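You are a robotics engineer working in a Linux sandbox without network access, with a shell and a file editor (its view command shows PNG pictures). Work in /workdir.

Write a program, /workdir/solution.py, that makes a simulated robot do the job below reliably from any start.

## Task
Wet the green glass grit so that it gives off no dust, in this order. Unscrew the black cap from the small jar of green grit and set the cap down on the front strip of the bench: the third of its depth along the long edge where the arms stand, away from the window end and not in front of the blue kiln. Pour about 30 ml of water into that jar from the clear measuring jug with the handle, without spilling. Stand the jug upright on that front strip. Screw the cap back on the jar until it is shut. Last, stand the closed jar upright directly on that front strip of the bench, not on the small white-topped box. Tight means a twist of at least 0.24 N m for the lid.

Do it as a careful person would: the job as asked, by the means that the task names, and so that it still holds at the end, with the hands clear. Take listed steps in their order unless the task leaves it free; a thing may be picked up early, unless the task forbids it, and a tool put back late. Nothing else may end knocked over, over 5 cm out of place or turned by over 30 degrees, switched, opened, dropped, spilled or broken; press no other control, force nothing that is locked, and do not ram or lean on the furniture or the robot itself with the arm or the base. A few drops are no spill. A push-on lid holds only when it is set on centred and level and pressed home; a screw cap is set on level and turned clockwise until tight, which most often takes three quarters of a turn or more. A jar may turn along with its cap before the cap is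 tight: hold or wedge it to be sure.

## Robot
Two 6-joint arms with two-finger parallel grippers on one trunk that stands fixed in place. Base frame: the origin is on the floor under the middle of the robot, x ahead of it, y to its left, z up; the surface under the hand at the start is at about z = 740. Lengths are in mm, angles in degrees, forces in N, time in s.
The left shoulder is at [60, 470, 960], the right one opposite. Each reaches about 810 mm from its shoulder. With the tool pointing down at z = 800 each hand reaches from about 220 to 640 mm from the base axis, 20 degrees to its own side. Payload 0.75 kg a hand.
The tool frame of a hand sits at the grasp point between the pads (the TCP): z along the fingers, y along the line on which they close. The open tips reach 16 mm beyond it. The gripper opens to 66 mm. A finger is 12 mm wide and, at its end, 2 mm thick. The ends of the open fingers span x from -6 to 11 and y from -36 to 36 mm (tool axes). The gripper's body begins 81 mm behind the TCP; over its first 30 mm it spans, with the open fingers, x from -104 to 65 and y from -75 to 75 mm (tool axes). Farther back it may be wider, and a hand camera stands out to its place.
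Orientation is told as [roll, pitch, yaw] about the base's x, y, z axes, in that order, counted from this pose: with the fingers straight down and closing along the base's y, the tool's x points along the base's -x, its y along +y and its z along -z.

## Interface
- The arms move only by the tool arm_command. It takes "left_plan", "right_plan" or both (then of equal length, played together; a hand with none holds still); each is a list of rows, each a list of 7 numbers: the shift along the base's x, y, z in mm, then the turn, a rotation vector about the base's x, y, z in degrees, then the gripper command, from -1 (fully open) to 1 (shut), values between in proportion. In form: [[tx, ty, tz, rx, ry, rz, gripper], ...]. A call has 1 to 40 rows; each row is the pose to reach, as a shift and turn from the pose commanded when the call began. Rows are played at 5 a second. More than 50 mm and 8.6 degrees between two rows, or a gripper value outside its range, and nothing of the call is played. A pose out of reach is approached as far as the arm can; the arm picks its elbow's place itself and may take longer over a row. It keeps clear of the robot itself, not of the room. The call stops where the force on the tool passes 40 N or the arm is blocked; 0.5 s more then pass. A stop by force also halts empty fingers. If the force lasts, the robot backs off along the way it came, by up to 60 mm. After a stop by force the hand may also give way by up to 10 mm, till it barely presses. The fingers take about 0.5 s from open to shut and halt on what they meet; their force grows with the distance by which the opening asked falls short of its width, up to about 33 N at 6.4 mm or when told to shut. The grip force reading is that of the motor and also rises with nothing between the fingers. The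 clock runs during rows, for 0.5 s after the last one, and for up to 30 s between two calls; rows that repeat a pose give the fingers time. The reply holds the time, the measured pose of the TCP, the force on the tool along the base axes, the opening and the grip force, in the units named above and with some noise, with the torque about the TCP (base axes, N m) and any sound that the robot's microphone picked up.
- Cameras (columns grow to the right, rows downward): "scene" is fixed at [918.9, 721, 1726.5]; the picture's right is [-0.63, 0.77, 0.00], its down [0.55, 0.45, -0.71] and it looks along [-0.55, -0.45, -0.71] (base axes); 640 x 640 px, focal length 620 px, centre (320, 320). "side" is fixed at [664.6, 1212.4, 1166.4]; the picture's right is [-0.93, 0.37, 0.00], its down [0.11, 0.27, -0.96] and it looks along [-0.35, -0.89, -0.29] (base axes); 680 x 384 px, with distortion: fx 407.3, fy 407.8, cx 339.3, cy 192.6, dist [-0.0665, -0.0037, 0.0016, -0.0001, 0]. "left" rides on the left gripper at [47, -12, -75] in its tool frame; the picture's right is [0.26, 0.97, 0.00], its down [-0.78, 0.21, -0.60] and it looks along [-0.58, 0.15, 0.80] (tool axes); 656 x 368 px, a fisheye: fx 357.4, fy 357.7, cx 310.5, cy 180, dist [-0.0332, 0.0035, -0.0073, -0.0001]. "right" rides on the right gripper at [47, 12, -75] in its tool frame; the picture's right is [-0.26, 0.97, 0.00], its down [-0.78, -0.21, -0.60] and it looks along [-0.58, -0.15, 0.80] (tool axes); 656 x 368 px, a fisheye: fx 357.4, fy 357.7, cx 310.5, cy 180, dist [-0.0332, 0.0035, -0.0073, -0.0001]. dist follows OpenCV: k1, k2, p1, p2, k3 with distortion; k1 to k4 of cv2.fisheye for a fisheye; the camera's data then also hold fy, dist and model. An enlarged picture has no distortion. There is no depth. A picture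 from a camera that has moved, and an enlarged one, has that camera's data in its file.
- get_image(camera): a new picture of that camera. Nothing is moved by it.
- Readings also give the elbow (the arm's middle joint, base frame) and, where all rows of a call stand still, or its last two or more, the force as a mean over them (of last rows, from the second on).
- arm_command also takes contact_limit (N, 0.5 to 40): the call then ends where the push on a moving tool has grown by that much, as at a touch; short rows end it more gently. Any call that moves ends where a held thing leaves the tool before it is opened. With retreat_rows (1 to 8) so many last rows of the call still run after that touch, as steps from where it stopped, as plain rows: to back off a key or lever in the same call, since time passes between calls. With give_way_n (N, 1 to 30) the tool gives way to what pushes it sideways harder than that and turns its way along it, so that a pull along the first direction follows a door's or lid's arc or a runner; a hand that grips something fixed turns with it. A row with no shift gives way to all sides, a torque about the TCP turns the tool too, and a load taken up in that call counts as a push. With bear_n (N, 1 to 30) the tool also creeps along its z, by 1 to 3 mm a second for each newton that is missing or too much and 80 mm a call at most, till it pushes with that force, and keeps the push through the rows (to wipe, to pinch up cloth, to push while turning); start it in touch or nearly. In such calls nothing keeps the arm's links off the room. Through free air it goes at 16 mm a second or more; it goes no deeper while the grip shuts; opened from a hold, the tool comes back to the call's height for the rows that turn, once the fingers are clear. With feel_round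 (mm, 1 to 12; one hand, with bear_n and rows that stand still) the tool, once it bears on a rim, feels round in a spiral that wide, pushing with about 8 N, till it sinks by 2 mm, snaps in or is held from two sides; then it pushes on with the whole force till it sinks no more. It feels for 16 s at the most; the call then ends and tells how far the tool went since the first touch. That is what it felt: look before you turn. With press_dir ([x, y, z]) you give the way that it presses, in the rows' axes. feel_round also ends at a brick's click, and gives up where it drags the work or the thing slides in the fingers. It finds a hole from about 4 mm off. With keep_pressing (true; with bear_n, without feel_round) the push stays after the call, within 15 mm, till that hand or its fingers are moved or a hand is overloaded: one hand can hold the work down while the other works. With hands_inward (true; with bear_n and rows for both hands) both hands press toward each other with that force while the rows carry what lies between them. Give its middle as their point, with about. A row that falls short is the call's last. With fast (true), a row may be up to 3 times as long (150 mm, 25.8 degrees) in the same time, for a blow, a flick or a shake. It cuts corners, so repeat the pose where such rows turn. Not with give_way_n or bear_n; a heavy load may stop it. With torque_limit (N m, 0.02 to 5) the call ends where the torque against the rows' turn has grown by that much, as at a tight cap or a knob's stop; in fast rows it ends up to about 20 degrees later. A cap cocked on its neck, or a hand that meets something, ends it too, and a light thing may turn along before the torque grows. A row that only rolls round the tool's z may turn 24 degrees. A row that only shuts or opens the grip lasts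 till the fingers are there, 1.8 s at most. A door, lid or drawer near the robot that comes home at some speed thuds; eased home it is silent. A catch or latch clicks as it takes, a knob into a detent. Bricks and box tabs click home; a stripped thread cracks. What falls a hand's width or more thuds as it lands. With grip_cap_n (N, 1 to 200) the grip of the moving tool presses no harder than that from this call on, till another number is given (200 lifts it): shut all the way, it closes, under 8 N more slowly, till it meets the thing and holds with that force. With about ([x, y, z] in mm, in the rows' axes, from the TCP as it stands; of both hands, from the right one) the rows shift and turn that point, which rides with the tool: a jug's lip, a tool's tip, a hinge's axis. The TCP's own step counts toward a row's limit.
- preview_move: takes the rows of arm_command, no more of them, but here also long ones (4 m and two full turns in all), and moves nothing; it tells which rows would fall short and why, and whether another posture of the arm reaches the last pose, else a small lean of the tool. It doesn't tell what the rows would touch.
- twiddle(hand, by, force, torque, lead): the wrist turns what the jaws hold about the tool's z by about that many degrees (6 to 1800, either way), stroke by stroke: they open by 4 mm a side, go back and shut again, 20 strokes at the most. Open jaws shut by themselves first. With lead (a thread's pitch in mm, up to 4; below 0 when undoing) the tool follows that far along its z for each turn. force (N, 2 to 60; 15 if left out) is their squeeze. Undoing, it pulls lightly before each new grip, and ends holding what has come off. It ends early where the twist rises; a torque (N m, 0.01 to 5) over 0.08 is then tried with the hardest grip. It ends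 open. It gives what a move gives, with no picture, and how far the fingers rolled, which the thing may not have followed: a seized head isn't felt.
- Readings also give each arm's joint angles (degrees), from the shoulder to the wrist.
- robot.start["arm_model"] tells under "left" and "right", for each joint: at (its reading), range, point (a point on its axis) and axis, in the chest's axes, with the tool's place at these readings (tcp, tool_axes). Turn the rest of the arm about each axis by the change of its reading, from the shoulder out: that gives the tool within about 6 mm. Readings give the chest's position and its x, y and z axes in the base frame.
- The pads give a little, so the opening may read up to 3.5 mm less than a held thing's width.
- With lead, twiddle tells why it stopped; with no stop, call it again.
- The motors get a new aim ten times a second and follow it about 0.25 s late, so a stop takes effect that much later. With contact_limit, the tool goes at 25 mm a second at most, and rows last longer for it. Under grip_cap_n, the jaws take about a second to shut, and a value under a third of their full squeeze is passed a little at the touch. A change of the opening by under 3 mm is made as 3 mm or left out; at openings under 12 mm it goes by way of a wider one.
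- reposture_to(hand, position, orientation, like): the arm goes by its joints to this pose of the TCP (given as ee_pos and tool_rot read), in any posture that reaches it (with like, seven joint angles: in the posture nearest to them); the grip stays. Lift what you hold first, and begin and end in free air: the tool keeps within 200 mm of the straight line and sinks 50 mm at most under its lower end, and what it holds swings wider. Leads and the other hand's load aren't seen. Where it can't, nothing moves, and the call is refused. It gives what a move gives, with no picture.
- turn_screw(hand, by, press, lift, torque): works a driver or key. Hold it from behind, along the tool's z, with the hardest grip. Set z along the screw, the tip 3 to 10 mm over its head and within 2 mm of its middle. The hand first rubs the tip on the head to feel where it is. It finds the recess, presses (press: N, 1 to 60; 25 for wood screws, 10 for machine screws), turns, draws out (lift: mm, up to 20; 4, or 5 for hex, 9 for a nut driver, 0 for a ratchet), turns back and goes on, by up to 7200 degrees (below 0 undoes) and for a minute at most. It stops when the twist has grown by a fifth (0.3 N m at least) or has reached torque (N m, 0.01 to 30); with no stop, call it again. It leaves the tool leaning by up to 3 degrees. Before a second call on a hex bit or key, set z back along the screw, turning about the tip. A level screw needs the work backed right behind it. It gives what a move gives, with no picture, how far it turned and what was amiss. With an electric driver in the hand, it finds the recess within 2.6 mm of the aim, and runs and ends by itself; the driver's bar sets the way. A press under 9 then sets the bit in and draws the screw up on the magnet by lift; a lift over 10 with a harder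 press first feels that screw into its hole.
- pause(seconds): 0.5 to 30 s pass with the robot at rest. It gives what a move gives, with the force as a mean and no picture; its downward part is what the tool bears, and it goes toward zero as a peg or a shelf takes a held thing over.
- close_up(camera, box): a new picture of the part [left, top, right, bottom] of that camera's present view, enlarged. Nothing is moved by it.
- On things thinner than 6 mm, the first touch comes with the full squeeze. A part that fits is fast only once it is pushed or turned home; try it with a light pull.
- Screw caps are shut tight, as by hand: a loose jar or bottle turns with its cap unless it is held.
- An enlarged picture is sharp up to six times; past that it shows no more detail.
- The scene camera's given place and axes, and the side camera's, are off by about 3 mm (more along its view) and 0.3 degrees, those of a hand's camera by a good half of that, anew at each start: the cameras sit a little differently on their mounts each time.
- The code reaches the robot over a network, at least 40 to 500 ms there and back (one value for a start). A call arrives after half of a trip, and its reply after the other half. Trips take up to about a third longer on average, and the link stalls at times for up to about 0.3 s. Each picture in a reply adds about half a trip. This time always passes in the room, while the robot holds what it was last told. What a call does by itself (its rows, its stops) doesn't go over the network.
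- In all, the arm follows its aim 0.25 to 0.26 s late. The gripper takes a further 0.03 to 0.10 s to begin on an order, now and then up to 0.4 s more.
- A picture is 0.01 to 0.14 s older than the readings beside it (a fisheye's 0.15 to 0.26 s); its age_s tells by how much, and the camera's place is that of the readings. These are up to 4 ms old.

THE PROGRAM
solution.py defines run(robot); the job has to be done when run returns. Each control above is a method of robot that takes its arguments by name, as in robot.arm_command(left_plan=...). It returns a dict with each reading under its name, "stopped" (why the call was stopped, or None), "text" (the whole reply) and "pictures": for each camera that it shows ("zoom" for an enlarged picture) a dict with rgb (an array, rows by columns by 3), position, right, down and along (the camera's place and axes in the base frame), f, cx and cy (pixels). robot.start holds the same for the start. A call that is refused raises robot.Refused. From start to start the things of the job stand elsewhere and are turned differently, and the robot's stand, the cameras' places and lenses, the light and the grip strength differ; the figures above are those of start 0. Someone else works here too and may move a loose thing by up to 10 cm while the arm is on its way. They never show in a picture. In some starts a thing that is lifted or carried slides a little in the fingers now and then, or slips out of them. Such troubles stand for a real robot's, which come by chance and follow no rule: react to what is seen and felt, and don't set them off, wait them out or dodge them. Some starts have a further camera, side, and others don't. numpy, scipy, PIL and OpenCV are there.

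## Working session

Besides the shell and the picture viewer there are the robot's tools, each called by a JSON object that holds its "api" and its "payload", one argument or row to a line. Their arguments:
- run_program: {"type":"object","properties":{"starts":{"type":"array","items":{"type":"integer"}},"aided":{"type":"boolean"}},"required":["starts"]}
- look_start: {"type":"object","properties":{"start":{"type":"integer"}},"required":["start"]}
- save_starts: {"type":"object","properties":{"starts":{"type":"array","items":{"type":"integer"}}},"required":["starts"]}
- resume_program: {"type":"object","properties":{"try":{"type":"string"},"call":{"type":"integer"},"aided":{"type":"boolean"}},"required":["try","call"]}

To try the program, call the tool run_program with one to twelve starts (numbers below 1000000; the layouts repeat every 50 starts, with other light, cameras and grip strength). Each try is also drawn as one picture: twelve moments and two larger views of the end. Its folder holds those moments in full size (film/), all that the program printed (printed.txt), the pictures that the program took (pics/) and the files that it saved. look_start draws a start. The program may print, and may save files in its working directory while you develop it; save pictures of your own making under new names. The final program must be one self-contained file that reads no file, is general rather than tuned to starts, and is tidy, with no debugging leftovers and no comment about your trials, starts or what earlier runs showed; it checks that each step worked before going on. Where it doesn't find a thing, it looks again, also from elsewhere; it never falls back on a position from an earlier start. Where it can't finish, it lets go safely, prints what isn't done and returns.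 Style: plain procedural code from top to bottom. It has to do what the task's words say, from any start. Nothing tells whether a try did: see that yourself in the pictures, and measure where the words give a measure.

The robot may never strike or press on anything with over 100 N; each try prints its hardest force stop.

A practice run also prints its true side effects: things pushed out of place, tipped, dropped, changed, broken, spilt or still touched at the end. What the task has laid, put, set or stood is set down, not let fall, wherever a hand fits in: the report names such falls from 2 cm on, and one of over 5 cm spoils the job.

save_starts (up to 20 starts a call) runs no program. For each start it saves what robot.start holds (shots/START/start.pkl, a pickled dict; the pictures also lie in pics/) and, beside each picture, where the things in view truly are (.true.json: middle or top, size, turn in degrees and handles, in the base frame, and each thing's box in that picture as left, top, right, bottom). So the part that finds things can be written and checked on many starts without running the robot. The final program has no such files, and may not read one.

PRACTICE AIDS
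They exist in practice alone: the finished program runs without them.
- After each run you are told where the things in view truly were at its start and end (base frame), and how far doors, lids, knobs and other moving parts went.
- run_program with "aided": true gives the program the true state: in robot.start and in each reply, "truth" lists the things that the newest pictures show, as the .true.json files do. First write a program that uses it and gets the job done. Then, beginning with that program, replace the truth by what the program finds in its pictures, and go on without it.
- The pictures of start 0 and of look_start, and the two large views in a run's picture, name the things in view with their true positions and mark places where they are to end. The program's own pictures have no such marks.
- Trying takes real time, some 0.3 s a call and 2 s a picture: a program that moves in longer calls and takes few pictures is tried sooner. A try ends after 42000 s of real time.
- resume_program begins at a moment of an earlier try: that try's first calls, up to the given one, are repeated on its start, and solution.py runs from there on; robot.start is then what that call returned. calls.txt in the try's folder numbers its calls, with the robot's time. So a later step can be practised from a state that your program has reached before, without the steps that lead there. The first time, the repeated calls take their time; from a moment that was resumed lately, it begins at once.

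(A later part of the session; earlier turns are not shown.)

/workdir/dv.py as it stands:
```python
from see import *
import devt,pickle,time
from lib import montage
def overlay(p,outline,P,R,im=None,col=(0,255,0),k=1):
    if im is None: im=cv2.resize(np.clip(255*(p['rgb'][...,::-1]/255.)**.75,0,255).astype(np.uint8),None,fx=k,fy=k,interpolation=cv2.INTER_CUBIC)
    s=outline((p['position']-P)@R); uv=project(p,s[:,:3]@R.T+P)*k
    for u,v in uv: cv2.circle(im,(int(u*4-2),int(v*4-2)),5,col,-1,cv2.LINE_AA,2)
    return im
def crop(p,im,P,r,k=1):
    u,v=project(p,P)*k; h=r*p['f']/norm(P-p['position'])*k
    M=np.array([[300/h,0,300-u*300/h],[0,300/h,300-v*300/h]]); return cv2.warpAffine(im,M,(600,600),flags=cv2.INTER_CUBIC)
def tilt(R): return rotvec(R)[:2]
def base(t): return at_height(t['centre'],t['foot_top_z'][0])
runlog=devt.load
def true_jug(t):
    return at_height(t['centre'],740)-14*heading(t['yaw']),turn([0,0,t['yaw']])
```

```bash
cd /workdir && cat t29.py; echo ------; cat t56.py; echo -----; cat runs/040_start231/calls.txt | sed -n 1,230p | cut -c1-90 | awk '{printf "%s | ", $0} END {print ""}' | cut -c1-9000; ls runs/040_start231/pics | tr '\n' ' '
```

```text
from dv import *
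import sys
def unroll(e,k=8):
    p=e['picture']
    P,R=true_jug(e['truth']['measuring jug'])
    P,R,m=fit([p],lambda eye:np.r_[jug_body_outline(eye),arc(49.8,1,*visible_half(eye,50),40)],P,LEVEL,[4,4,0,0,0,0])
    zs=np.linspace(35,-5,40*k); an=np.linspace(-75,75,450)
    g=P+(jug_wall(zs)-2.4)[:,None,None]*heading(bearing(p['position']-P)+an)+zs[:,None,None]*UP
    im=sample(p['rgb'],project(p,g))[...,::-1].astype(float); im=np.ascontiguousarray(np.clip(128+2.5*(im-im.mean((0,1))),0,255).astype(np.uint8))
    for z in range(0,35,5):
        v=int((35-z)*k); im[v,::6]=(0,255,255); cv2.putText(im,str(z),(2,v-2),0,.4,(0,255,255),1)
    return im,m
rows=[]
for run in sys.argv[1:]:
    L=runlog(run); ims=[]
    a=[e for e in L if e['tag']=='wet_grit' and e['camera']!='left_zoom'][-2:]; b=[e for e in L if e['tag'] in('after','stand_jug') and e['camera']!='left_zoom'][-2:]
    for e in (a[0],b[0],a[1],b[1]):
        im,m=unroll(e); cv2.putText(im,'%s %s %s %.2f'%(run,e['tag'],e['camera'],m),(30,14),0,.45,(255,255,255),1); ims.append(im)
    rows.append(np.hstack(ims))
cv2.imwrite('view/a.png',np.vstack(rows))
------
import sys,glob,re,numpy as np
import devt
for d in sorted(glob.glob('runs/%s_start*'%sys.argv[1])):
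    L=devt.load(d[5:])
    tr=[]
    for e in L:
        if e['tag']=='look_at_collar':
            T=e['truth']; j,l=T['green frit jar'],T['lid']; g=np.array(l['centre'])-j['centre']
            tr.append('(%d %d %d t%d/%d)'%(g[0],g[1],g[2]+30,l['tilt'],j['tilt']))
    print('==',d[5:]); o=''; k=-1; on=False;c=0;n=0
    for l in open(d+'/out.txt').read().split('\n'):
        m=re.match(r' *(\d+) +[\d.]+ [lr] ',l)
        if m: n=int(m.group(1))
        if l.startswith('   collar'): k+=1
        if 'centre<seat' in l: c+=1
        if l.startswith('   disagreement'): on=True
        if l.startswith('   cap '): o+=' cap'+re.sub(' +',' ',l[7:]).replace(' 0. ]',']').replace('[ ','[')
        if on and l.startswith('   gap') and float(l.split()[-1])>.38: o+=' c%d%s%s'%(c,re.sub(' +',' ',l[7:l.index(']')+1]).replace('[ ','['),tr[k]); c=0
        if l.startswith('   cocked'): o+=l
        if l.startswith(('   turned','TROUBLE','Stopped','Traceback')): print(n,o,l); o=''; on=False
-----
1 0.1 s get_image | 2 1.7 s reposture_to | 3 2.3 s get_image | 4 4.0 s reposture_to | 5 4.5 s get_image | 6 6.4 s reposture_to | 7 6.9 s get_image | 8 7.3 s close_up | 9 8.7 s arm_command | 10 10.2 s reposture_to | 11 11.2 s arm_command | 12 11.7 s close_up | 13 15.7 s arm_command | 14 17.5 s arm_command | 15 19.5 s arm_command | 16 21.7 s arm_command | 17 26.2 s arm_command | 18 27.0 s arm_command | 19 29.8 s arm_command | 20 31.2 s arm_command | 21 33.4 s arm_command | 22 34.4 s arm_command | 23 35.4 s arm_command | 24 37.8 s reposture_to | 25 38.3 s close_up | 26 39.9 s arm_command | 27 41.2 s reposture_to | 28 42.2 s arm_command | 29 42.7 s close_up | 30 46.5 s arm_command | 31 48.3 s arm_command | 32 50.3 s arm_command | 33 51.5 s arm_command | 34 56.0 s arm_command | 35 57.0 s arm_command |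 36 59.6 s arm_command | 37 61.0 s arm_command | 38 63.2 s arm_command | 39 64.2 s arm_command | 40 65.2 s arm_command | 41 67.6 s reposture_to | 42 68.1 s close_up | 43 69.8 s reposture_to | 44 70.2 s close_up | 45 73.6 s reposture_to | 46 74.1 s get_image | 47 74.3 s close_up | 48 76.4 s arm_command | 49 76.9 s close_up | 50 78.1 s arm_command | 51 80.3 s arm_command | 52 82.2 s arm_command | 53 83.5 s reposture_to | 54 84.5 s arm_command | 55 85.0 s close_up | 56 87.2 s arm_command | 57 89.1 s arm_command | 58 91.5 s arm_command | 59 94.5 s arm_command | 60 95.7 s arm_command | 61 97.1 s arm_command | 62 100.5 s arm_command | 63 102.4 s arm_command | 64 105.8 s arm_command | 65 107.0 s arm_command | 66 108.4 s arm_command | 67 111.8 s arm_command | 68 113.7 s arm_command | 69 117.1 s arm_command | 70 118.3 s arm_command | 71 119.7 s arm_command | 72 123.1 s arm_command | 73 124.9 s arm_command | 74 128.3 s arm_command | 75 130.3 s arm_command | 76 130.4 s get_image | 77 132.6 s arm_command | 78 133.8 s arm_command | 79 136.5 s arm_command | 80 138.7 s arm_command | 81 141.2 s arm_command | 82 142.7 s arm_command | 83 144.9 s arm_command | 84 146.1 s arm_command | 85 148.3 s arm_command | 86 148.8 s close_up | 87 150.7 s arm_command | 88 152.0 s reposture_to | 89 152.4 s get_image | 90 154.4 s arm_command | 91 157.3 s reposture_to | 92 157.8 s close_up | 93 158.4 s close_up | 94 159.7 s arm_command | 95 163.3 s reposture_to | 96 163.4 s close_up | 97 166.3 s arm_command | 98 166.4 s close_up | 99 168.9 s arm_command | 100 170.8 s arm_command | 101 172.6 s arm_command | 102 174.7 s arm_command | 103 178.1 s arm_command | 104 181.3 s arm_command | 105 184.8 s arm_command | 106 187.1 s reposture_to | 107 187.6 s close_up | 108 190.6 s reposture_to | 109 191.1 s close_up |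 110 194.3 s arm_command | 111 196.5 s arm_command | 112 196.6 s close_up | 113 197.0 s close_up | 114 200.7 s arm_command | 115 201.7 s close_up | 116 202.1 s close_up | 117 206.2 s arm_command | 118 207.3 s close_up | 119 207.6 s close_up | 120 211.9 s arm_command | 121 213.0 s close_up | 122 213.3 s close_up | 123 217.5 s arm_command | 124 218.6 s close_up | 125 218.9 s close_up | 126 223.1 s arm_command | 127 224.2 s close_up | 128 227.8 s arm_command | 129 230.9 s arm_command | 130 234.4 s arm_command | 131 237.8 s arm_command | 132 239.7 s arm_command | 133 242.9 s arm_command | 134 244.3 s arm_command | 135 246.6 s arm_command | 136 247.9 s reposture_to | 137 248.9 s arm_command | 138 250.8 s arm_command | 139 254.4 s reposture_to | 140 254.9 s close_up | 141 257.7 s reposture_to | 142 258.2 s close_up | 143 261.6 s reposture_to | 144 262.1 s get_image | 145 262.4 s close_up | 146 264.6 s arm_command | 147 265.1 s close_up | 148 266.4 s arm_command | 149 268.6 s arm_command | 150 270.4 s arm_command | 151 272.8 s reposture_to | 152 273.8 s arm_command | 153 274.3 s close_up | 154 276.6 s arm_command | 155 278.4 s arm_command | 156 281.3 s arm_command | 157 281.8 s get_image | 158 282.0 s get_image | 159 283.4 s reposture_to | 160 285.7 s arm_command | 161 287.3 s arm_command | 162 288.9 s arm_command | 163 288.9 s get_image | 164 290.0 s arm_command | 165 290.8 s arm_command | 166 291.6 s arm_command | 167 292.5 s arm_command | 168 293.3 s arm_command | 169 294.1 s arm_command | 170 295.7 s arm_command | 171 295.8 s get_image | 172 296.8 s arm_command | 173 297.8 s arm_command | 174 298.6 s arm_command | 175 300.2 s arm_command | 176 300.3 s get_image | 177 306.6 s arm_command | 178 307.8 s arm_command | 179 309.8 s arm_command | 180 309.9 s get_image | 181 311.4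 s arm_command | 182 312.6 s arm_command | 183 313.8 s arm_command | 184 317.2 s arm_command | 185 318.0 s arm_command | 186 319.8 s arm_command | 187 326.2 s arm_command | 188 327.4 s arm_command | 189 328.9 s arm_command | 190 332.2 s arm_command | 191 334.1 s arm_command | 192 340.5 s arm_command | 193 341.7 s arm_command | 194 343.1 s arm_command | 195 346.5 s arm_command | 196 347.3 s arm_command | 197 349.1 s arm_command | 198 353.5 s arm_command | 199 354.9 s arm_command | 200 356.1 s arm_command | 201 358.1 s arm_command | 202 359.9 s arm_command | 203 361.0 s arm_command | 204 362.2 s arm_command | 205 363.6 s arm_command | 206 364.9 s arm_command | 207 366.7 s arm_command | 208 366.8 s get_image | 209 368.3 s arm_command | 210 370.6 s arm_command | 211 372.6 s arm_command | 212 375.5 s arm_command | 213 377.1 s arm_command | 214 379.7 s arm_command | 215 381.3 s arm_command | 216 383.5 s arm_command | 217 384.6 s arm_command | 218 387.0 s reposture_to | 219 387.5 s close_up | 220 389.8 s arm_command | 
000_left.json 000_left.png 000_right.json 000_right.png 000_scene.json 000_scene.png 000_side.json 000_side.png 001_scene.json 001_scene.png 003_right.json 003_right.png 005_left.json 005_left.png 008_left.json 008_left.png 009_zoom.json 009_zoom.png 013_zoom.json 013_zoom.png 030_zoom.json 030_zoom.png 035_zoom.json 035_zoom.png 052_zoom.json 052_zoom.png 055_zoom.json 055_zoom.png 057_left.json 057_left.png 058_zoom.json 058_zoom.png 061_zoom.json 061_zoom.png 068_zoom.json 068_zoom.png 096_left.json 096_left.png 108_zoom.json 108_zoom.png 112_right.json 112_right.png 116_zoom.json 116_zoom.png 117_zoom.json 117_zoom.png 120_zoom.json 120_zoom.png 123_zoom.json 123_zoom.png 133_zoom.json 133_zoom.png 136_zoom.json 136_zoom.png 139_zoom.json 139_zoom.png 140_zoom.json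 140_zoom.png 143_zoom.json 143_zoom.png 144_zoom.json 144_zoom.png 146_zoom.json 146_zoom.png 147_zoom.json 147_zoom.png 150_zoom.json 150_zoom.png 151_zoom.json 151_zoom.png 153_zoom.json 153_zoom.png 154_zoom.json 154_zoom.png 156_zoom.json 156_zoom.png 172_zoom.json 172_zoom.png 174_zoom.json 174_zoom.png 176_left.json 176_left.png 177_zoom.json 177_zoom.png 180_zoom.json 180_zoom.png 186_zoom.json 186_zoom.png 191_right.json 191_right.png 192_left.json 192_left.png 197_left.json 197_left.png 205_left.json 205_left.png 211_left.json 211_left.png 215_left.json 215_left.png 246_left.json 246_left.png 258_zoom.json 258_zoom.png 
```

```bash
cd /workdir && cat > chk.py <<'EOF'
import sys,glob,json,cv2,numpy as np
rows=[]
dirs=[d for a in sys.argv[1:] for d in sorted(glob.glob('runs/%s*'%a))]
for d in dirs:
    calls=[l.split() for l in open(d+'/calls.txt') if l.strip()]
    pics=sorted(p for p in glob.glob(d+'/pics/*.png') if '/000_' not in p)
    shots=[c for c in calls if c[3] in('get_image','close_up')]
    assert len(shots)==len(pics),(len(shots),len(pics))
    at={int(c[0]):p for c,p in zip(shots,pics)}
    kind={int(c[0]):c[3] for c in calls}; t={int(c[0]):float(c[1]) for c in calls}
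    gauges=[n for n in at if kind[n]=='close_up' and kind.get(n-1)=='arm_command' and 1.0<t[n]-t[n-1]<2.2]
    first=gauges[0]; dry=first-2
    left=[p for p in pics if p.endswith('left.png')][-1]
    ims=[]
    for p in (at[dry],at[gauges[-1]],left,pics[-1]):
        im=cv2.imread(p)
        if p.endswith('left.png'): im=im[20:340,150:470]
        ims.append(cv2.resize(im,(330,330),interpolation=cv2.INTER_AREA))
    cv2.putText(ims[0],d[5:]+' '+open(d+'/printed.txt').read().strip().split('\n')[-1][:18],(4,16),0,.45,(0,255,255),1)
    rows.append(np.hstack(ims))
cv2.imwrite('view/chk.png',np.vstack(rows))
EOF
python3 chk.py 040_start22 040_start231
```

```text
(no output)
```

View /workdir/view/chk.png

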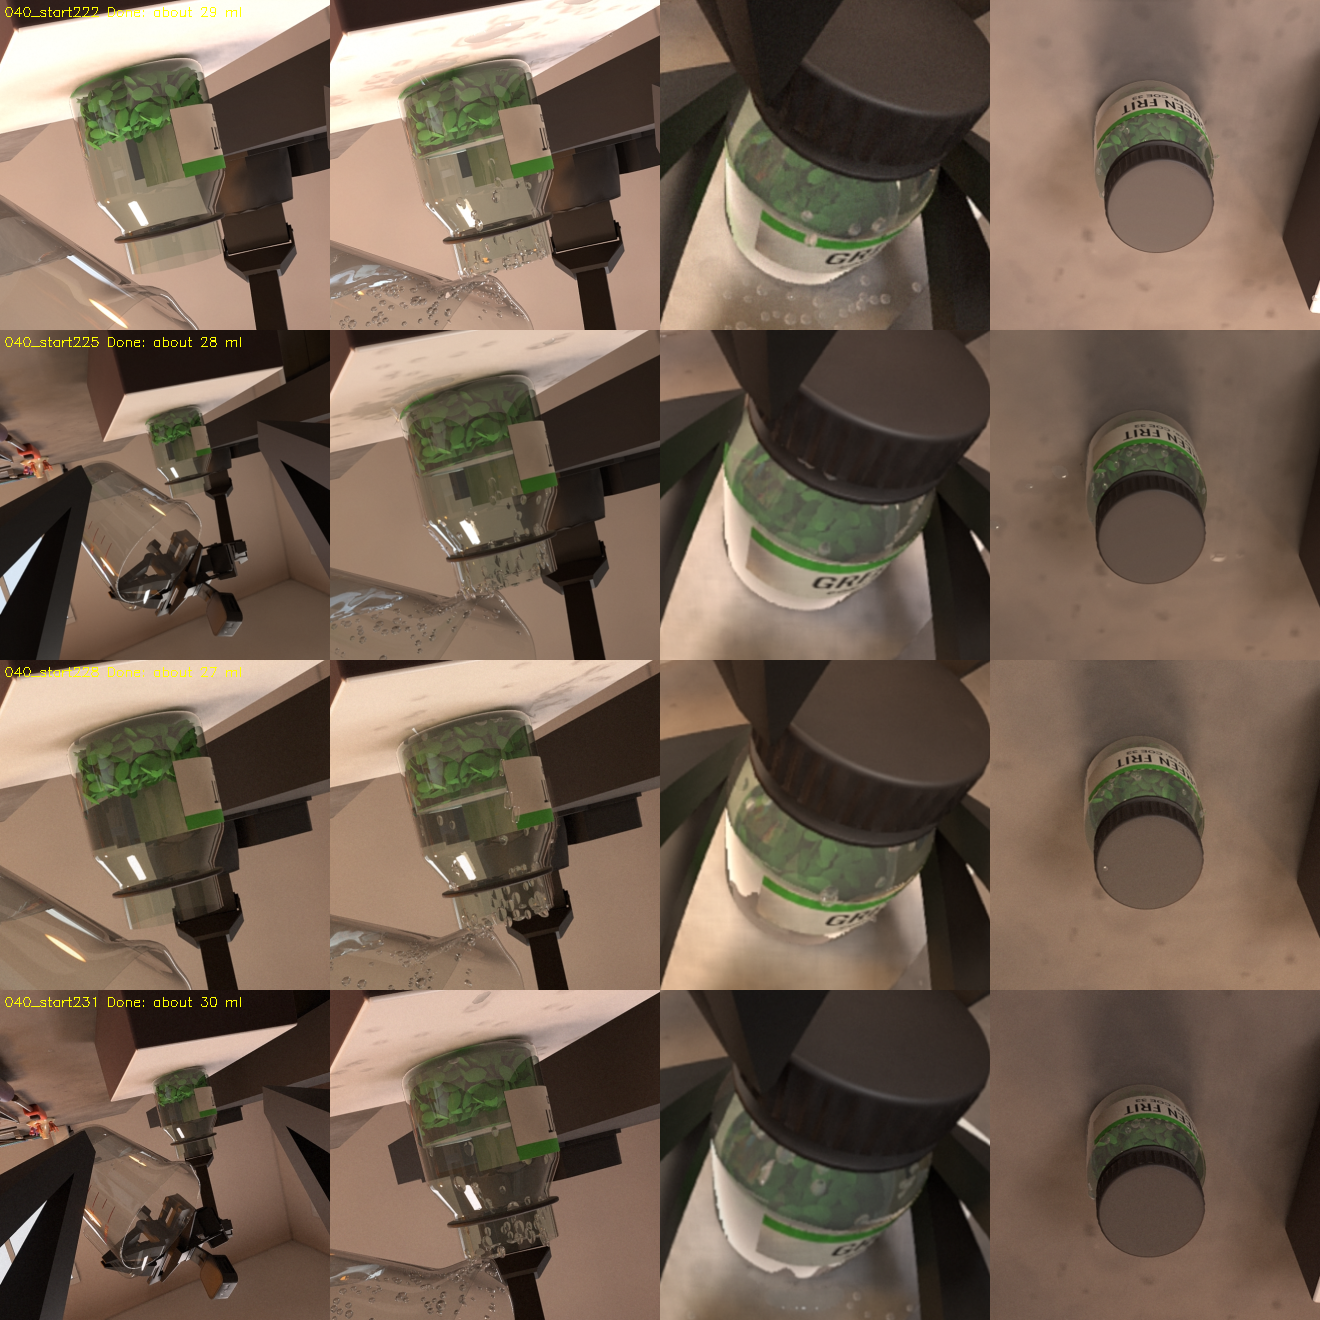

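{"api": "run_program", "payload": {
  "starts": [1003,2017,31333,500009,777712,9921,123430,4226,88815,60006,250019,999932],
  "aided": false
}}

```text
start 1003: the program ran to its end; ended at 435 s after 263 calls; force stops 0; side effects: frit jar green tipped; frit jar green was dropped, not set down; frit jar green/cap was dropped, not set down; picture: runs/041_start1003/film.png
truly, at the start (base frame, mm): green frit jar middle [430.0, -200.0, 842.0], turned -90.0 degrees; lid middle [430.0, -200.0, 876.0], turned -90.0 degrees; bench front strip top [450.0, 100.0, 740.0], turned -90.0 degrees; measuring jug middle [468.0, 162.0, 812.0], turned 1.0 degrees; dark lens box middle [430.0, -200.0, 773.0], turned -90.0 degrees
truly, at the end (base frame, mm): green frit jar middle [466.0, -431.0, 766.0], turned -164.0 degrees; lid middle [475.0, -464.0, 766.0], turned 16.0 degrees; bench front strip top [450.0, 100.0, 740.0], turned -90.0 degrees; measuring jug middle [474.0, 229.0, 812.0], turned 71.0 degrees; dark lens box middle [430.0, -200.0, 773.0], turned -90.0 degrees; lighter button middle [605.0, 187.0, 761.0], slid to -0.0 (shut 0.0, open 6.0); spark lighter middle [605.0, 158.0, 750.0], turned -90.0 degrees; coral base on its handle middle [624.0, 491.0, 767.0], turned -90.0 degrees; scrap glass tin middle [650.0, -385.0, 770.0], turned -90.0 degrees; quench jar middle [675.0, -280.0, 790.0], turned -90.0 degrees; lid middle [685.0, -195.0, 810.0], turned -90.0 degrees
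truly, parts that move: ultraviolet lamp slider slides from 0 (shut) to 8 (open) mm: -0 at the start, -0 to -0 on the way, -0 at the end; lighter button slides from 0 (shut) to 6 (open) mm: -0 at the start, -0 to -0 on the way, -0 at the end; tweezer arm turns from 0 (shut) to 5 (open) degrees: -0 at the start, -0 to -0 on the way, -0 at the end; kiln door turns from 0 (shut) to 92 (open) degrees: 0 at the start, 0 to 0 on the way, 0 at the end; kiln rod flap turns from 0 (shut) to 120 (open) degrees: -0 at the start, -0 to -0 on the way, -0 at the end; top drawer slides from 0 (shut) to 290 (open) mm: 0 at the start, 0 to 0 on the way, 0 at the end
While standing the jar on the front strip: the jar slipped out of the right hand.
While standing the jar on the front strip: the jar is nowhere to be seen.
Stopped. Not done: standing the jar on the front strip.

start 2017: the program ran to its end; ended at 362 s after 216 calls; force stops 0; side effects: none; picture: runs/041_start2017/film.png
truly, at the start (base frame, mm): green frit jar middle [330.0, -100.0, 842.0], turned -90.0 degrees; lid middle [330.0, -100.0, 876.0], turned -90.0 degrees; bench front strip top [350.0, 200.0, 740.0], turned -90.0 degrees; measuring jug middle [288.0, 130.0, 812.0], turned 73.0 degrees; dark lens box middle [330.0, -100.0, 773.0], turned -90.0 degrees; lid middle [585.0, -95.0, 810.0], turned -90.0 degrees; ultraviolet lamp slider middle [505.0, 21.0, 769.0], slid to -0.0 (shut 0.0, open 8.0); quench jar middle [575.0, -180.0, 790.0], turned -90.0 degrees; ultraviolet hand lamp middle [505.0, 23.0, 754.0], turned -90.0 degrees; lid middle [600.0, -30.0, 810.0], turned -90.0 degrees; scrap glass tin middle [550.0, -285.0, 770.0], turned -90.0 degrees; coral frit jar middle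 [585.0, -95.0, 776.0], turned -90.0 degrees; coral rod end middle [558.0, -285.0, 747.0], turned -84.0 degrees; white rod end middle [574.0, -285.0, 747.0], turned -76.0 degrees; lighter button middle [505.0, 287.0, 761.0], slid to -0.0 (shut 0.0, open 6.0); cobalt frit jar middle [600.0, -30.0, 776.0], turned -90.0 degrees
truly, at the end (base frame, mm): green frit jar middle [336.0, -266.0, 776.0], turned -111.0 degrees; lid middle [336.0, -266.0, 810.0], turned -22.0 degrees; bench front strip top [350.0, 200.0, 740.0], turned -90.0 degrees; measuring jug middle [379.0, 189.0, 812.0], turned 65.0 degrees; dark lens box middle [330.0, -100.0, 773.0], turned -90.0 degrees; ultraviolet lamp slider middle [505.0, 21.0, 769.0], slid to -0.0 (shut 0.0, open 8.0); ultraviolet hand lamp middle [505.0, 23.0, 754.0], turned -90.0 degrees; lid middle [585.0, -95.0, 810.0], turned -90.0 degrees; lid middle [600.0, -30.0, 810.0], turned -90.0 degrees; coral frit jar middle [585.0, -95.0, 776.0], turned -90.0 degrees; cobalt frit jar middle [600.0, -30.0, 776.0], turned -90.0 degrees; quench jar middle [575.0, -180.0, 790.0], turned -90.0 degrees; scrap glass tin middle [550.0, -285.0, 770.0], turned -90.0 degrees; frit dish middle [635.0, 55.0, 753.0], turned -90.0 degrees; kiln door middle [610.0, -534.0, 918.0], turned to 0.0 degrees (shut 0.0, open 92.0); white rod end middle [574.0, -285.0, 747.0], turned -76.0 degrees
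truly, parts that move: ultraviolet lamp slider slides from 0 (shut) to 8 (open) mm: -0 at the start, -0 to -0 on the way, -0 at the end; lighter button slides from 0 (shut) to 6 (open) mm: -0 at the start, -0 to -0 on the way, -0 at the end; tweezer arm turns from 0 (shut) to 5 (open) degrees: -0 at the start, -0 to -0 on the way, -0 at the end; kiln rod flap turns from 0 (shut) to 120 (open) degrees: -0 at the start, -0 to -0 on the way, -0 at the end; kiln door turns from 0 (shut) to 92 (open) degrees: 0 at the start, 0 to 0 on the way, 0 at the end
Done: about 30 ml of water are in the jar, and it is shut.

start 31333: the program ran to its end; ended at 394 s after 223 calls; force stops 0; side effects: none; picture: runs/041_start31333/film.png
truly, at the start (base frame, mm): green frit jar middle [330.0, -150.0, 842.0], turned -90.0 degrees; lid middle [330.0, -150.0, 876.0], turned -90.0 degrees; bench front strip top [350.0, 150.0, 740.0], turned -90.0 degrees; measuring jug middle [301.0, 81.0, 812.0], turned -25.0 degrees; dark lens box middle [330.0, -150.0, 773.0], turned -90.0 degrees; lid middle [585.0, -145.0, 810.0], turned -90.0 degrees; ultraviolet hand lamp middle [505.0, -27.0, 754.0], turned -90.0 degrees; lighter button middle [505.0, 237.0, 761.0], slid to -0.0 (shut 0.0, open 6.0); quench jar middle [575.0, -230.0, 790.0], turned -90.0 degrees
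truly, at the end (base frame, mm): green frit jar middle [338.0, -318.0, 776.0], turned -113.0 degrees; lid middle [338.0, -318.0, 810.0], turned -25.0 degrees; bench front strip top [350.0, 150.0, 740.0], turned -90.0 degrees; measuring jug middle [385.0, 120.0, 812.0], turned 54.0 degrees; dark lens box middle [330.0, -150.0, 773.0], turned -90.0 degrees; ultraviolet lamp slider middle [505.0, -29.0, 769.0], slid to -0.0 (shut 0.0, open 8.0); ultraviolet hand lamp middle [505.0, -27.0, 754.0], turned -90.0 degrees; lid middle [585.0, -145.0, 810.0], turned -90.0 degrees; lid middle [600.0, -80.0, 810.0], turned -90.0 degrees; coral frit jar middle [585.0, -145.0, 776.0], turned -90.0 degrees; quench jar middle [575.0, -230.0, 790.0], turned -90.0 degrees; cobalt frit jar middle [600.0, -80.0, 776.0], turned -90.0 degrees; scrap glass tin middle [550.0, -335.0, 770.0], turned -90.0 degrees; frit dish middle [635.0, 5.0, 753.0], turned -90.0 degrees; white rod end middle [574.0, -335.0, 747.0], turned -76.0 degrees
truly, parts that move: lighter button slides from 0 (shut) to 6 (open) mm: -0 at the start, -0 to -0 on the way, -0 at the end; ultraviolet lamp slider slides from 0 (shut) to 8 (open) mm: -0 at the start, -0 to -0 on the way, -0 at the end; tweezer arm turns from 0 (shut) to 5 (open) degrees: -0 at the start, -0 to -0 on the way, -0 at the end; kiln rod flap turns from 0 (shut) to 120 (open) degrees: -0 at the start, -0 to -0 on the way, -0 at the end; kiln door turns from 0 (shut) to 92 (open) degrees: 0 at the start, 0 to 0 on the way, 0 at the end
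Done: about 29 ml of water are in the jar, and it is shut.

start 500009: the program ran to its end; ended at 402 s after 208 calls; force stops 0; side effects: none; picture: runs/041_start500009/film.png
truly, at the start (base frame, mm): green frit jar middle [380.0, -150.0, 842.0], turned -90.0 degrees; lid middle [380.0, -150.0, 876.0], turned -90.0 degrees; bench front strip top [400.0, 150.0, 740.0], turned -90.0 degrees; measuring jug middle [433.0, 142.0, 812.0], turned -103.0 degrees; dark lens box middle [380.0, -150.0, 773.0], turned -90.0 degrees; ultraviolet lamp slider middle [555.0, -29.0, 769.0], slid to -0.0 (shut 0.0, open 8.0); ultraviolet hand lamp middle [555.0, -27.0, 754.0], turned -90.0 degrees
truly, at the end (base frame, mm): green frit jar middle [389.0, -319.0, 776.0], turned -107.0 degrees; lid middle [389.0, -319.0, 810.0], turned -14.0 degrees; bench front strip top [400.0, 150.0, 740.0], turned -90.0 degrees; measuring jug middle [438.0, 159.0, 812.0], turned 55.0 degrees; dark lens box middle [379.0, -149.0, 773.0], turned -90.0 degrees; ultraviolet lamp slider middle [555.0, -29.0, 769.0], slid to -0.0 (shut 0.0, open 8.0); ultraviolet hand lamp middle [555.0, -27.0, 754.0], turned -90.0 degrees; lid middle [635.0, -145.0, 810.0], turned -90.0 degrees; lid middle [650.0, -80.0, 810.0], turned -90.0 degrees; coral frit jar middle [635.0, -145.0, 776.0], turned -90.0 degrees; quench jar middle [625.0, -230.0, 790.0], turned -90.0 degrees; cobalt frit jar middle [650.0, -80.0, 776.0], turned -90.0 degrees; scrap glass tin middle [600.0, -335.0, 770.0], turned -90.0 degrees; frit dish middle [685.0, 5.0, 753.0], turned -90.0 degrees; white rod end middle [624.0, -335.0, 747.0], turned -76.0 degrees
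truly, parts that move: ultraviolet lamp slider slides from 0 (shut) to 8 (open) mm: -0 at the start, -0 to -0 on the way, -0 at the end; lighter button slides from 0 (shut) to 6 (open) mm: -0 at the start, -0 to -0 on the way, -0 at the end; tweezer arm turns from 0 (shut) to 5 (open) degrees: -0 at the start, -0 to -0 on the way, -0 at the end; kiln door turns from 0 (shut) to 92 (open) degrees: 0 at the start, 0 to 0 on the way, 0 at the end; kiln rod flap turns from 0 (shut) to 120 (open) degrees: -0 at the start, -0 to -0 on the way, -0 at the end; top drawer slides from 0 (shut) to 290 (open) mm: 0 at the start, 0 to 0 on the way, 0 at the end
Done: about 30 ml of water are in the jar, and it is shut.

start 777712: the program ran to its end; ended at 359 s after 199 calls; force stops 0; side effects: none; picture: runs/041_start777712/film.png
truly, at the start (base frame, mm): green frit jar middle [380.0, -100.0, 842.0], turned -90.0 degrees; lid middle [380.0, -100.0, 876.0], turned -90.0 degrees; bench front strip top [400.0, 200.0, 740.0], turned -90.0 degrees; measuring jug middle [390.0, 233.0, 812.0], turned 154.0 degrees; dark lens box middle [380.0, -100.0, 773.0], turned -90.0 degrees
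truly, at the end (base frame, mm): green frit jar middle [391.0, -266.0, 776.0], turned -108.0 degrees; lid middle [391.0, -266.0, 810.0], turned -12.0 degrees; bench front strip top [400.0, 200.0, 740.0], turned -90.0 degrees; measuring jug middle [440.0, 184.0, 812.0], turned 68.0 degrees; dark lens box middle [380.0, -100.0, 773.0], turned -90.0 degrees; ultraviolet lamp slider middle [555.0, 21.0, 769.0], slid to -0.0 (shut 0.0, open 8.0); ultraviolet hand lamp middle [555.0, 23.0, 754.0], turned -90.0 degrees; lid middle [635.0, -95.0, 810.0], turned -90.0 degrees; lid middle [650.0, -30.0, 810.0], turned -90.0 degrees; coral frit jar middle [635.0, -95.0, 776.0], turned -90.0 degrees; quench jar middle [625.0, -180.0, 790.0], turned -90.0 degrees; cobalt frit jar middle [650.0, -30.0, 776.0], turned -90.0 degrees; scrap glass tin middle [600.0, -285.0, 770.0], turned -90.0 degrees; frit dish middle [685.0, 55.0, 753.0], turned -90.0 degrees; white rod end middle [624.0, -285.0, 747.0], turned -76.0 degrees
truly, parts that move: ultraviolet lamp slider slides from 0 (shut) to 8 (open) mm: -0 at the start, -0 to -0 on the way, -0 at the end; lighter button slides from 0 (shut) to 6 (open) mm: -0 at the start, -0 to -0 on the way, -0 at the end; tweezer arm turns from 0 (shut) to 5 (open) degrees: -0 at the start, -0 to -0 on the way, -0 at the end; kiln rod flap turns from 0 (shut) to 120 (open) degrees: -0 at the start, -0 to -0 on the way, -0 at the end; kiln door turns from 0 (shut) to 92 (open) degrees: 0 at the start, 0 to 0 on the way, 0 at the end
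Done: about 32 ml of water are in the jar, and it is shut.

start 9921: the program ran to its end; ended at 388 s after 229 calls; force stops 0; side effects: none; picture: runs/041_start9921/film.png
truly, at the start (base frame, mm): green frit jar middle [430.0, -150.0, 842.0], turned -90.0 degrees; lid middle [430.0, -150.0, 876.0], turned -90.0 degrees; bench front strip top [450.0, 150.0, 740.0], turned -90.0 degrees; measuring jug middle [422.0, 82.0, 812.0], turned -43.0 degrees; dark lens box middle [430.0, -150.0, 773.0], turned -90.0 degrees; ultraviolet lamp slider middle [605.0, -29.0, 769.0], slid to -0.0 (shut 0.0, open 8.0)
truly, at the end (base frame, mm): green frit jar middle [442.0, -318.0, 776.0], turned -103.0 degrees; lid middle [442.0, -318.0, 810.0], turned -9.0 degrees; bench front strip top [450.0, 150.0, 740.0], turned -90.0 degrees; measuring jug middle [483.0, 232.0, 812.0], turned 79.0 degrees; dark lens box middle [430.0, -150.0, 773.0], turned -90.0 degrees; ultraviolet lamp slider middle [605.0, -29.0, 769.0], slid to -0.0 (shut 0.0, open 8.0); ultraviolet hand lamp middle [605.0, -27.0, 754.0], turned -90.0 degrees; lid middle [685.0, -145.0, 810.0], turned -90.0 degrees; lid middle [700.0, -80.0, 810.0], turned -90.0 degrees; coral frit jar middle [685.0, -145.0, 776.0], turned -90.0 degrees; quench jar middle [675.0, -230.0, 790.0], turned -90.0 degrees; cobalt frit jar middle [700.0, -80.0, 776.0], turned -90.0 degrees; cobalt rod end middle [626.0, -335.0, 747.0], turned -100.0 degrees; scrap glass tin middle [650.0, -335.0, 770.0], turned -90.0 degrees; sea green rod end middle [642.0, -335.0, 747.0], turned -92.0 degrees; frit dish middle [735.0, 5.0, 753.0], turned -90.0 degrees
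truly, parts that move: ultraviolet lamp slider slides from 0 (shut) to 8 (open) mm: -0 at the start, -0 to -0 on the way, -0 at the end; lighter button slides from 0 (shut) to 6 (open) mm: -0 at the start, -0 to -0 on the way, -0 at the end; tweezer arm turns from 0 (shut) to 5 (open) degrees: -0 at the start, -0 to -0 on the way, -0 at the end; kiln rod flap turns from 0 (shut) to 120 (open) degrees: -0 at the start, -0 to -0 on the way, -0 at the end; kiln door turns from 0 (shut) to 92 (open) degrees: 0 at the start, 0 to 0 on the way, 0 at the end
Done: about 31 ml of water are in the jar, and it is shut.

start 123430: the program ran to its end; ended at 484 s after 226 calls; force stops 0; side effects: none; picture: runs/041_start123430/film.png
truly, at the start (base frame, mm): green frit jar middle [430.0, -150.0, 842.0], turned -90.0 degrees; lid middle [430.0, -150.0, 876.0], turned -90.0 degrees; bench front strip top [450.0, 150.0, 740.0], turned -90.0 degrees; measuring jug middle [421.0, 63.0, 812.0], turned -72.0 degrees; dark lens box middle [430.0, -150.0, 773.0], turned -90.0 degrees
truly, at the end (base frame, mm): green frit jar middle [435.0, -318.0, 776.0], turned -106.0 degrees; lid middle [435.0, -318.0, 810.0], turned -14.0 degrees; bench front strip top [450.0, 150.0, 740.0], turned -90.0 degrees; measuring jug middle [486.0, 242.0, 812.0], turned 79.0 degrees; dark lens box middle [430.0, -150.0, 773.0], turned -90.0 degrees; ultraviolet lamp slider middle [605.0, -29.0, 769.0], slid to -0.0 (shut 0.0, open 8.0); ultraviolet hand lamp middle [605.0, -27.0, 754.0], turned -90.0 degrees; lid middle [685.0, -145.0, 810.0], turned -90.0 degrees; lid middle [700.0, -80.0, 810.0], turned -90.0 degrees; coral frit jar middle [685.0, -145.0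, 776.0], turned -90.0 degrees; quench jar middle [675.0, -230.0, 790.0], turned -90.0 degrees; cobalt frit jar middle [700.0, -80.0, 776.0], turned -90.0 degrees; scrap glass tin middle [650.0, -335.0, 770.0], turned -90.0 degrees; frit dish middle [735.0, 5.0, 753.0], turned -90.0 degrees; white rod end middle [674.0, -335.0, 747.0], turned -76.0 degrees
truly, parts that move: ultraviolet lamp slider slides from 0 (shut) to 8 (open) mm: -0 at the start, -0 to -0 on the way, -0 at the end; lighter button slides from 0 (shut) to 6 (open) mm: -0 at the start, -0 to -0 on the way, -0 at the end; tweezer arm turns from 0 (shut) to 5 (open) degrees: -0 at the start, -0 to -0 on the way, -0 at the end; kiln door turns from 0 (shut) to 92 (open) degrees: 0 at the start, 0 to 0 on the way, 0 at the end; kiln rod flap turns from 0 (shut) to 120 (open) degrees: -0 at the start, -0 to -0 on the way, -0 at the end; top drawer slides from 0 (shut) to 290 (open) mm: 0 at the start, 0 to 0 on the way, 0 at the end
Done: about 34 ml of water are in the jar, and it is shut.

start 4226: the program ran to its end; ended at 372 s after 210 calls; force stops 0; side effects: none; picture: runs/041_start4226/film.png
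truly, at the start (base frame, mm): green frit jar middle [330.0, -150.0, 842.0], turned -90.0 degrees; lid middle [330.0, -150.0, 876.0], turned -90.0 degrees; bench front strip top [350.0, 150.0, 740.0], turned -90.0 degrees; measuring jug middle [335.0, 214.0, 812.0], turned -129.0 degrees; dark lens box middle [330.0, -150.0, 773.0], turned -90.0 degrees; lid middle [585.0, -145.0, 810.0], turned -90.0 degrees; ultraviolet lamp slider middle [505.0, -29.0, 769.0], slid to -0.0 (shut 0.0, open 8.0); quench jar middle [575.0, -230.0, 790.0], turned -90.0 degrees; lid middle [600.0, -80.0, 810.0], turned -90.0 degrees; ultraviolet hand lamp middle [505.0, -27.0, 754.0], turned -90.0 degrees; lighter button middle [505.0, 237.0, 761.0], slid to -0.0 (shut 0.0, open 6.0); coral frit jar middle [585.0, -145.0, 776.0], turned -90.0 degrees; spark lighter middle [505.0, 208.0, 750.0], turned -90.0 degrees; cobalt rod end middle [526.0, -335.0, 747.0], turned -100.0 degrees; scrap glass tin middle [550.0, -335.0, 770.0], turned -90.0 degrees; sea green rod end middle [542.0, -335.0, 747.0], turned -92.0 degrees
truly, at the end (base frame, mm): green frit jar middle [339.0, -318.0, 776.0], turned -102.0 degrees; lid middle [339.0, -318.0, 810.0], turned -20.0 degrees; bench front strip top [350.0, 150.0, 740.0], turned -90.0 degrees; measuring jug middle [403.0, 138.0, 812.0], turned 64.0 degrees; dark lens box middle [330.0, -149.0, 773.0], turned -90.0 degrees; ultraviolet lamp slider middle [505.0, -29.0, 769.0], slid to -0.0 (shut 0.0, open 8.0); ultraviolet hand lamp middle [505.0, -27.0, 754.0], turned -90.0 degrees; lid middle [585.0, -145.0, 810.0], turned -90.0 degrees; lid middle [600.0, -80.0, 810.0], turned -90.0 degrees; coral frit jar middle [585.0, -145.0,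 776.0], turned -90.0 degrees; cobalt frit jar middle [600.0, -80.0, 776.0], turned -90.0 degrees; quench jar middle [575.0, -230.0, 790.0], turned -90.0 degrees; cobalt rod end middle [526.0, -335.0, 747.0], turned -100.0 degrees; scrap glass tin middle [550.0, -335.0, 770.0], turned -90.0 degrees; sea green rod end middle [542.0, -335.0, 747.0], turned -92.0 degrees; frit dish middle [635.0, 5.0, 753.0], turned -90.0 degrees
truly, parts that move: ultraviolet lamp slider slides from 0 (shut) to 8 (open) mm: -0 at the start, -0 to -0 on the way, -0 at the end; lighter button slides from 0 (shut) to 6 (open) mm: -0 at the start, -0 to -0 on the way, -0 at the end; tweezer arm turns from 0 (shut) to 5 (open) degrees: -0 at the start, -0 to -0 on the way, -0 at the end; kiln door turns from 0 (shut) to 92 (open) degrees: 0 at the start, 0 to 0 on the way, 0 at the end
Done: about 32 ml of water are in the jar, and it is shut.

start 88815: the program ran to its end; ended at 390 s after 228 calls; force stops 0; side effects: none; picture: runs/041_start88815/film.png
truly, at the start (base frame, mm): green frit jar middle [380.0, -150.0, 842.0], turned -90.0 degrees; lid middle [380.0, -150.0, 876.0], turned -90.0 degrees; bench front strip top [400.0, 150.0, 740.0], turned -90.0 degrees; measuring jug middle [421.0, 56.0, 812.0], turned 174.0 degrees; dark lens box middle [380.0, -150.0, 773.0], turned -90.0 degrees; lid middle [635.0, -145.0, 810.0], turned -90.0 degrees; quench jar middle [625.0, -230.0, 790.0], turned -90.0 degrees; cobalt rod end middle [576.0, -335.0, 747.0], turned -100.0 degrees; scrap glass tin middle [600.0, -335.0, 770.0], turned -90.0 degrees; ultraviolet lamp slider middle [555.0, -29.0, 769.0], slid to -0.0 (shut 0.0, open 8.0); coral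 rod end middle [608.0, -335.0, 747.0], turned -84.0 degrees; coral frit jar middle [635.0, -145.0, 776.0], turned -90.0 degrees; lid middle [650.0, -80.0, 810.0], turned -90.0 degrees; ultraviolet hand lamp middle [555.0, -27.0, 754.0], turned -90.0 degrees; white rod end middle [624.0, -335.0, 747.0], turned -76.0 degrees
truly, at the end (base frame, mm): green frit jar middle [386.0, -319.0, 776.0], turned -112.0 degrees; lid middle [386.0, -319.0, 810.0], turned -23.0 degrees; bench front strip top [400.0, 150.0, 740.0], turned -90.0 degrees; measuring jug middle [439.0, 169.0, 812.0], turned 66.0 degrees; dark lens box middle [380.0, -149.0, 773.0], turned -90.0 degrees; ultraviolet lamp slider middle [555.0, -29.0, 769.0], slid to -0.0 (shut 0.0, open 8.0); ultraviolet hand lamp middle [555.0, -27.0, 754.0], turned -90.0 degrees; lid middle [635.0, -145.0, 810.0], turned -90.0 degrees; lid middle [650.0, -80.0, 810.0], turned -90.0 degrees; coral frit jar middle [635.0, -145.0, 776.0], turned -90.0 degrees; quench jar middle [625.0, -230.0, 790.0], turned -90.0 degrees; cobalt frit jar middle [650.0, -80.0, 776.0], turned -90.0 degrees; cobalt rod end middle [576.0, -335.0, 747.0], turned -100.0 degrees; scrap glass tin middle [600.0, -335.0, 770.0], turned -90.0 degrees; frit dish middle [685.0, 5.0, 753.0], turned -90.0 degrees; white rod end middle [624.0, -335.0, 747.0], turned -76.0 degrees
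truly, parts that move: ultraviolet lamp slider slides from 0 (shut) to 8 (open) mm: -0 at the start, -0 to -0 on the way, -0 at the end; lighter button slides from 0 (shut) to 6 (open) mm: -0 at the start, -0 to -0 on the way, -0 at the end; tweezer arm turns from 0 (shut) to 5 (open) degrees: -0 at the start, -0 to -0 on the way, -0 at the end; kiln rod flap turns from 0 (shut) to 120 (open) degrees: -0 at the start, -0 to -0 on the way, -0 at the end; kiln door turns from 0 (shut) to 92 (open) degrees: 0 at the start, 0 to 0 on the way, 0 at the end
Done: about 27 ml of water are in the jar, and it is shut.

start 60006: the program ran to its end; ended at 388 s after 203 calls; force stops 0; side effects: none; picture: runs/041_start60006/film.png
truly, at the start (base frame, mm): green frit jar middle [380.0, -150.0, 842.0], turned -90.0 degrees; lid middle [380.0, -150.0, 876.0], turned -90.0 degrees; bench front strip top [400.0, 150.0, 740.0], turned -90.0 degrees; measuring jug middle [438.0, 219.0, 812.0], turned 86.0 degrees; dark lens box middle [380.0, -150.0, 773.0], turned -90.0 degrees; lid middle [635.0, -145.0, 810.0], turned -90.0 degrees; ultraviolet lamp slider middle [555.0, -29.0, 769.0], slid to -0.0 (shut 0.0, open 8.0); ultraviolet hand lamp middle [555.0, -27.0, 754.0], turned -90.0 degrees; quench jar middle [625.0, -230.0, 790.0], turned -90.0 degrees
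truly, at the end (base frame, mm): green frit jar middle [390.0, -312.0, 776.0], turned -106.0 degrees; lid middle [390.0, -312.0, 810.0], turned -13.0 degrees; bench front strip top [400.0, 150.0, 740.0], turned -90.0 degrees; measuring jug middle [419.0, 181.0, 812.0], turned 70.0 degrees; dark lens box middle [380.0, -150.0, 773.0], turned -90.0 degrees; ultraviolet lamp slider middle [555.0, -29.0, 769.0], slid to -0.0 (shut 0.0, open 8.0); ultraviolet hand lamp middle [555.0, -27.0, 754.0], turned -90.0 degrees; lid middle [635.0, -145.0, 810.0], turned -90.0 degrees; lid middle [650.0, -80.0, 810.0], turned -90.0 degrees; coral frit jar middle [635.0, -145.0, 776.0], turned -90.0 degrees; quench jar middle [625.0, -230.0, 790.0], turned -90.0 degrees; cobalt frit jar middle [650.0, -80.0, 776.0], turned -90.0 degrees; scrap glass tin middle [600.0, -335.0, 770.0], turned -90.0 degrees; frit dish middle [685.0, 5.0, 753.0], turned -90.0 degrees; white rod end middle [624.0, -335.0, 747.0], turned -76.0 degrees
truly, parts that move: ultraviolet lamp slider slides from 0 (shut) to 8 (open) mm: -0 at the start, -0 to -0 on the way, -0 at the end; lighter button slides from 0 (shut) to 6 (open) mm: -0 at the start, -0 to -0 on the way, -0 at the end; tweezer arm turns from 0 (shut) to 5 (open) degrees: -0 at the start, -0 to -0 on the way, -0 at the end; kiln door turns from 0 (shut) to 92 (open) degrees: 0 at the start, 0 to 0 on the way, 0 at the end; kiln rod flap turns from 0 (shut) to 120 (open) degrees: -0 at the start, -0 to -0 on the way, -0 at the end; top drawer slides from 0 (shut) to 290 (open) mm: 0 at the start, 0 to 0 on the way, 0 at the end
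Done: about 32 ml of water are in the jar, and it is shut.

start 250019: the program ran to its end; ended at 461 s after 218 calls; force stops 0; side effects: none; picture: runs/041_start250019/film.png
truly, at the start (base frame, mm): green frit jar middle [380.0, -150.0, 842.0], turned -90.0 degrees; lid middle [380.0, -150.0, 876.0], turned -90.0 degrees; bench front strip top [400.0, 150.0, 740.0], turned -90.0 degrees; measuring jug middle [374.0, 237.0, 812.0], turned 64.0 degrees; dark lens box middle [380.0, -150.0, 773.0], turned -90.0 degrees
truly, at the end (base frame, mm): green frit jar middle [389.0, -313.0, 776.0], turned -110.0 degrees; lid middle [389.0, -313.0, 810.0], turned -62.0 degrees; bench front strip top [400.0, 150.0, 740.0], turned -90.0 degrees; measuring jug middle [436.0, 167.0, 812.0], turned 68.0 degrees; dark lens box middle [380.0, -150.0, 773.0], turned -90.0 degrees; ultraviolet lamp slider middle [555.0, -29.0, 769.0], slid to -0.0 (shut 0.0, open 8.0); ultraviolet hand lamp middle [555.0, -27.0, 754.0], turned -90.0 degrees; lid middle [635.0, -145.0, 810.0], turned -90.0 degrees; lid middle [650.0, -80.0, 810.0], turned -90.0 degrees; coral frit jar middle [635.0, -145.0, 776.0], turned -90.0 degrees; quench jar middle [625.0, -230.0, 790.0], turned -90.0 degrees; cobalt frit jar middle [650.0, -80.0, 776.0], turned -90.0 degrees; scrap glass tin middle [600.0, -335.0, 770.0], turned -90.0 degrees; frit dish middle [685.0, 5.0, 753.0], turned -90.0 degrees; white rod end middle [624.0, -335.0, 747.0], turned -76.0 degrees
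truly, parts that move: ultraviolet lamp slider slides from 0 (shut) to 8 (open) mm: -0 at the start, -0 to -0 on the way, -0 at the end; lighter button slides from 0 (shut) to 6 (open) mm: -0 at the start, -0 to -0 on the way, -0 at the end; tweezer arm turns from 0 (shut) to 5 (open) degrees: -0 at the start, -0 to -0 on the way, -0 at the end; kiln door turns from 0 (shut) to 92 (open) degrees: 0 at the start, 0 to 0 on the way, 0 at the end; kiln rod flap turns from 0 (shut) to 120 (open) degrees: -0 at the start, -0 to -0 on the way, -0 at the end; top drawer slides from 0 (shut) to 290 (open) mm: 0 at the start, 0 to 0 on the way, 0 at the end
Done: about 32 ml of water are in the jar, and it is shut.

start 999932: the program ran to its end; ended at 428 s after 233 calls; force stops 0; side effects: none; picture: runs/041_start999932/film.png
truly, at the start (base frame, mm): green frit jar middle [430.0, -150.0, 842.0], turned -90.0 degrees; lid middle [430.0, -150.0, 876.0], turned -90.0 degrees; bench front strip top [450.0, 150.0, 740.0], turned -90.0 degrees; measuring jug middle [411.0, 117.0, 812.0], turned 38.0 degrees; dark lens box middle [430.0, -150.0, 773.0], turned -90.0 degrees
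truly, at the end (base frame, mm): green frit jar middle [434.0, -320.0, 776.0], turned -109.0 degrees; lid middle [434.0, -320.0, 810.0], turned -31.0 degrees; bench front strip top [450.0, 150.0, 740.0], turned -90.0 degrees; measuring jug middle [478.0, 241.0, 812.0], turned 67.0 degrees; dark lens box middle [430.0, -150.0, 773.0], turned -90.0 degrees; ultraviolet lamp slider middle [605.0, -29.0, 769.0], slid to -0.0 (shut 0.0, open 8.0); ultraviolet hand lamp middle [605.0, -27.0, 754.0], turned -90.0 degrees; lid middle [685.0, -145.0, 810.0], turned -90.0 degrees; lid middle [700.0, -80.0, 810.0], turned -90.0 degrees; coral frit jar middle [685.0, -145.0, 776.0], turned -90.0 degrees; quench jar middle [675.0, -230.0, 790.0], turned -90.0 degrees; cobalt frit jar middle [700.0, -80.0, 776.0], turned -90.0 degrees; scrap glass tin middle [650.0, -335.0, 770.0], turned -90.0 degrees; frit dish middle [735.0, 5.0, 753.0], turned -90.0 degrees; white rod end middle [674.0, -335.0, 747.0], turned -76.0 degrees
truly, parts that move: ultraviolet lamp slider slides from 0 (shut) to 8 (open) mm: -0 at the start, -0 to -0 on the way, -0 at the end; lighter button slides from 0 (shut) to 6 (open) mm: -0 at the start, -0 to -0 on the way, -0 at the end; tweezer arm turns from 0 (shut) to 5 (open) degrees: -0 at the start, -0 to -0 on the way, -0 at the end; kiln door turns from 0 (shut) to 92 (open) degrees: 0 at the start, 0 to 0 on the way, 0 at the end; kiln rod flap turns from 0 (shut) to 120 (open) degrees: -0 at the start, -0 to -0 on the way, -0 at the end; top drawer slides from 0 (shut) to 290 (open) mm: 0 at the start, 0 to 0 on the way, 0 at the end
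Done: about 27 ml of water are in the jar, and it is shut.
```

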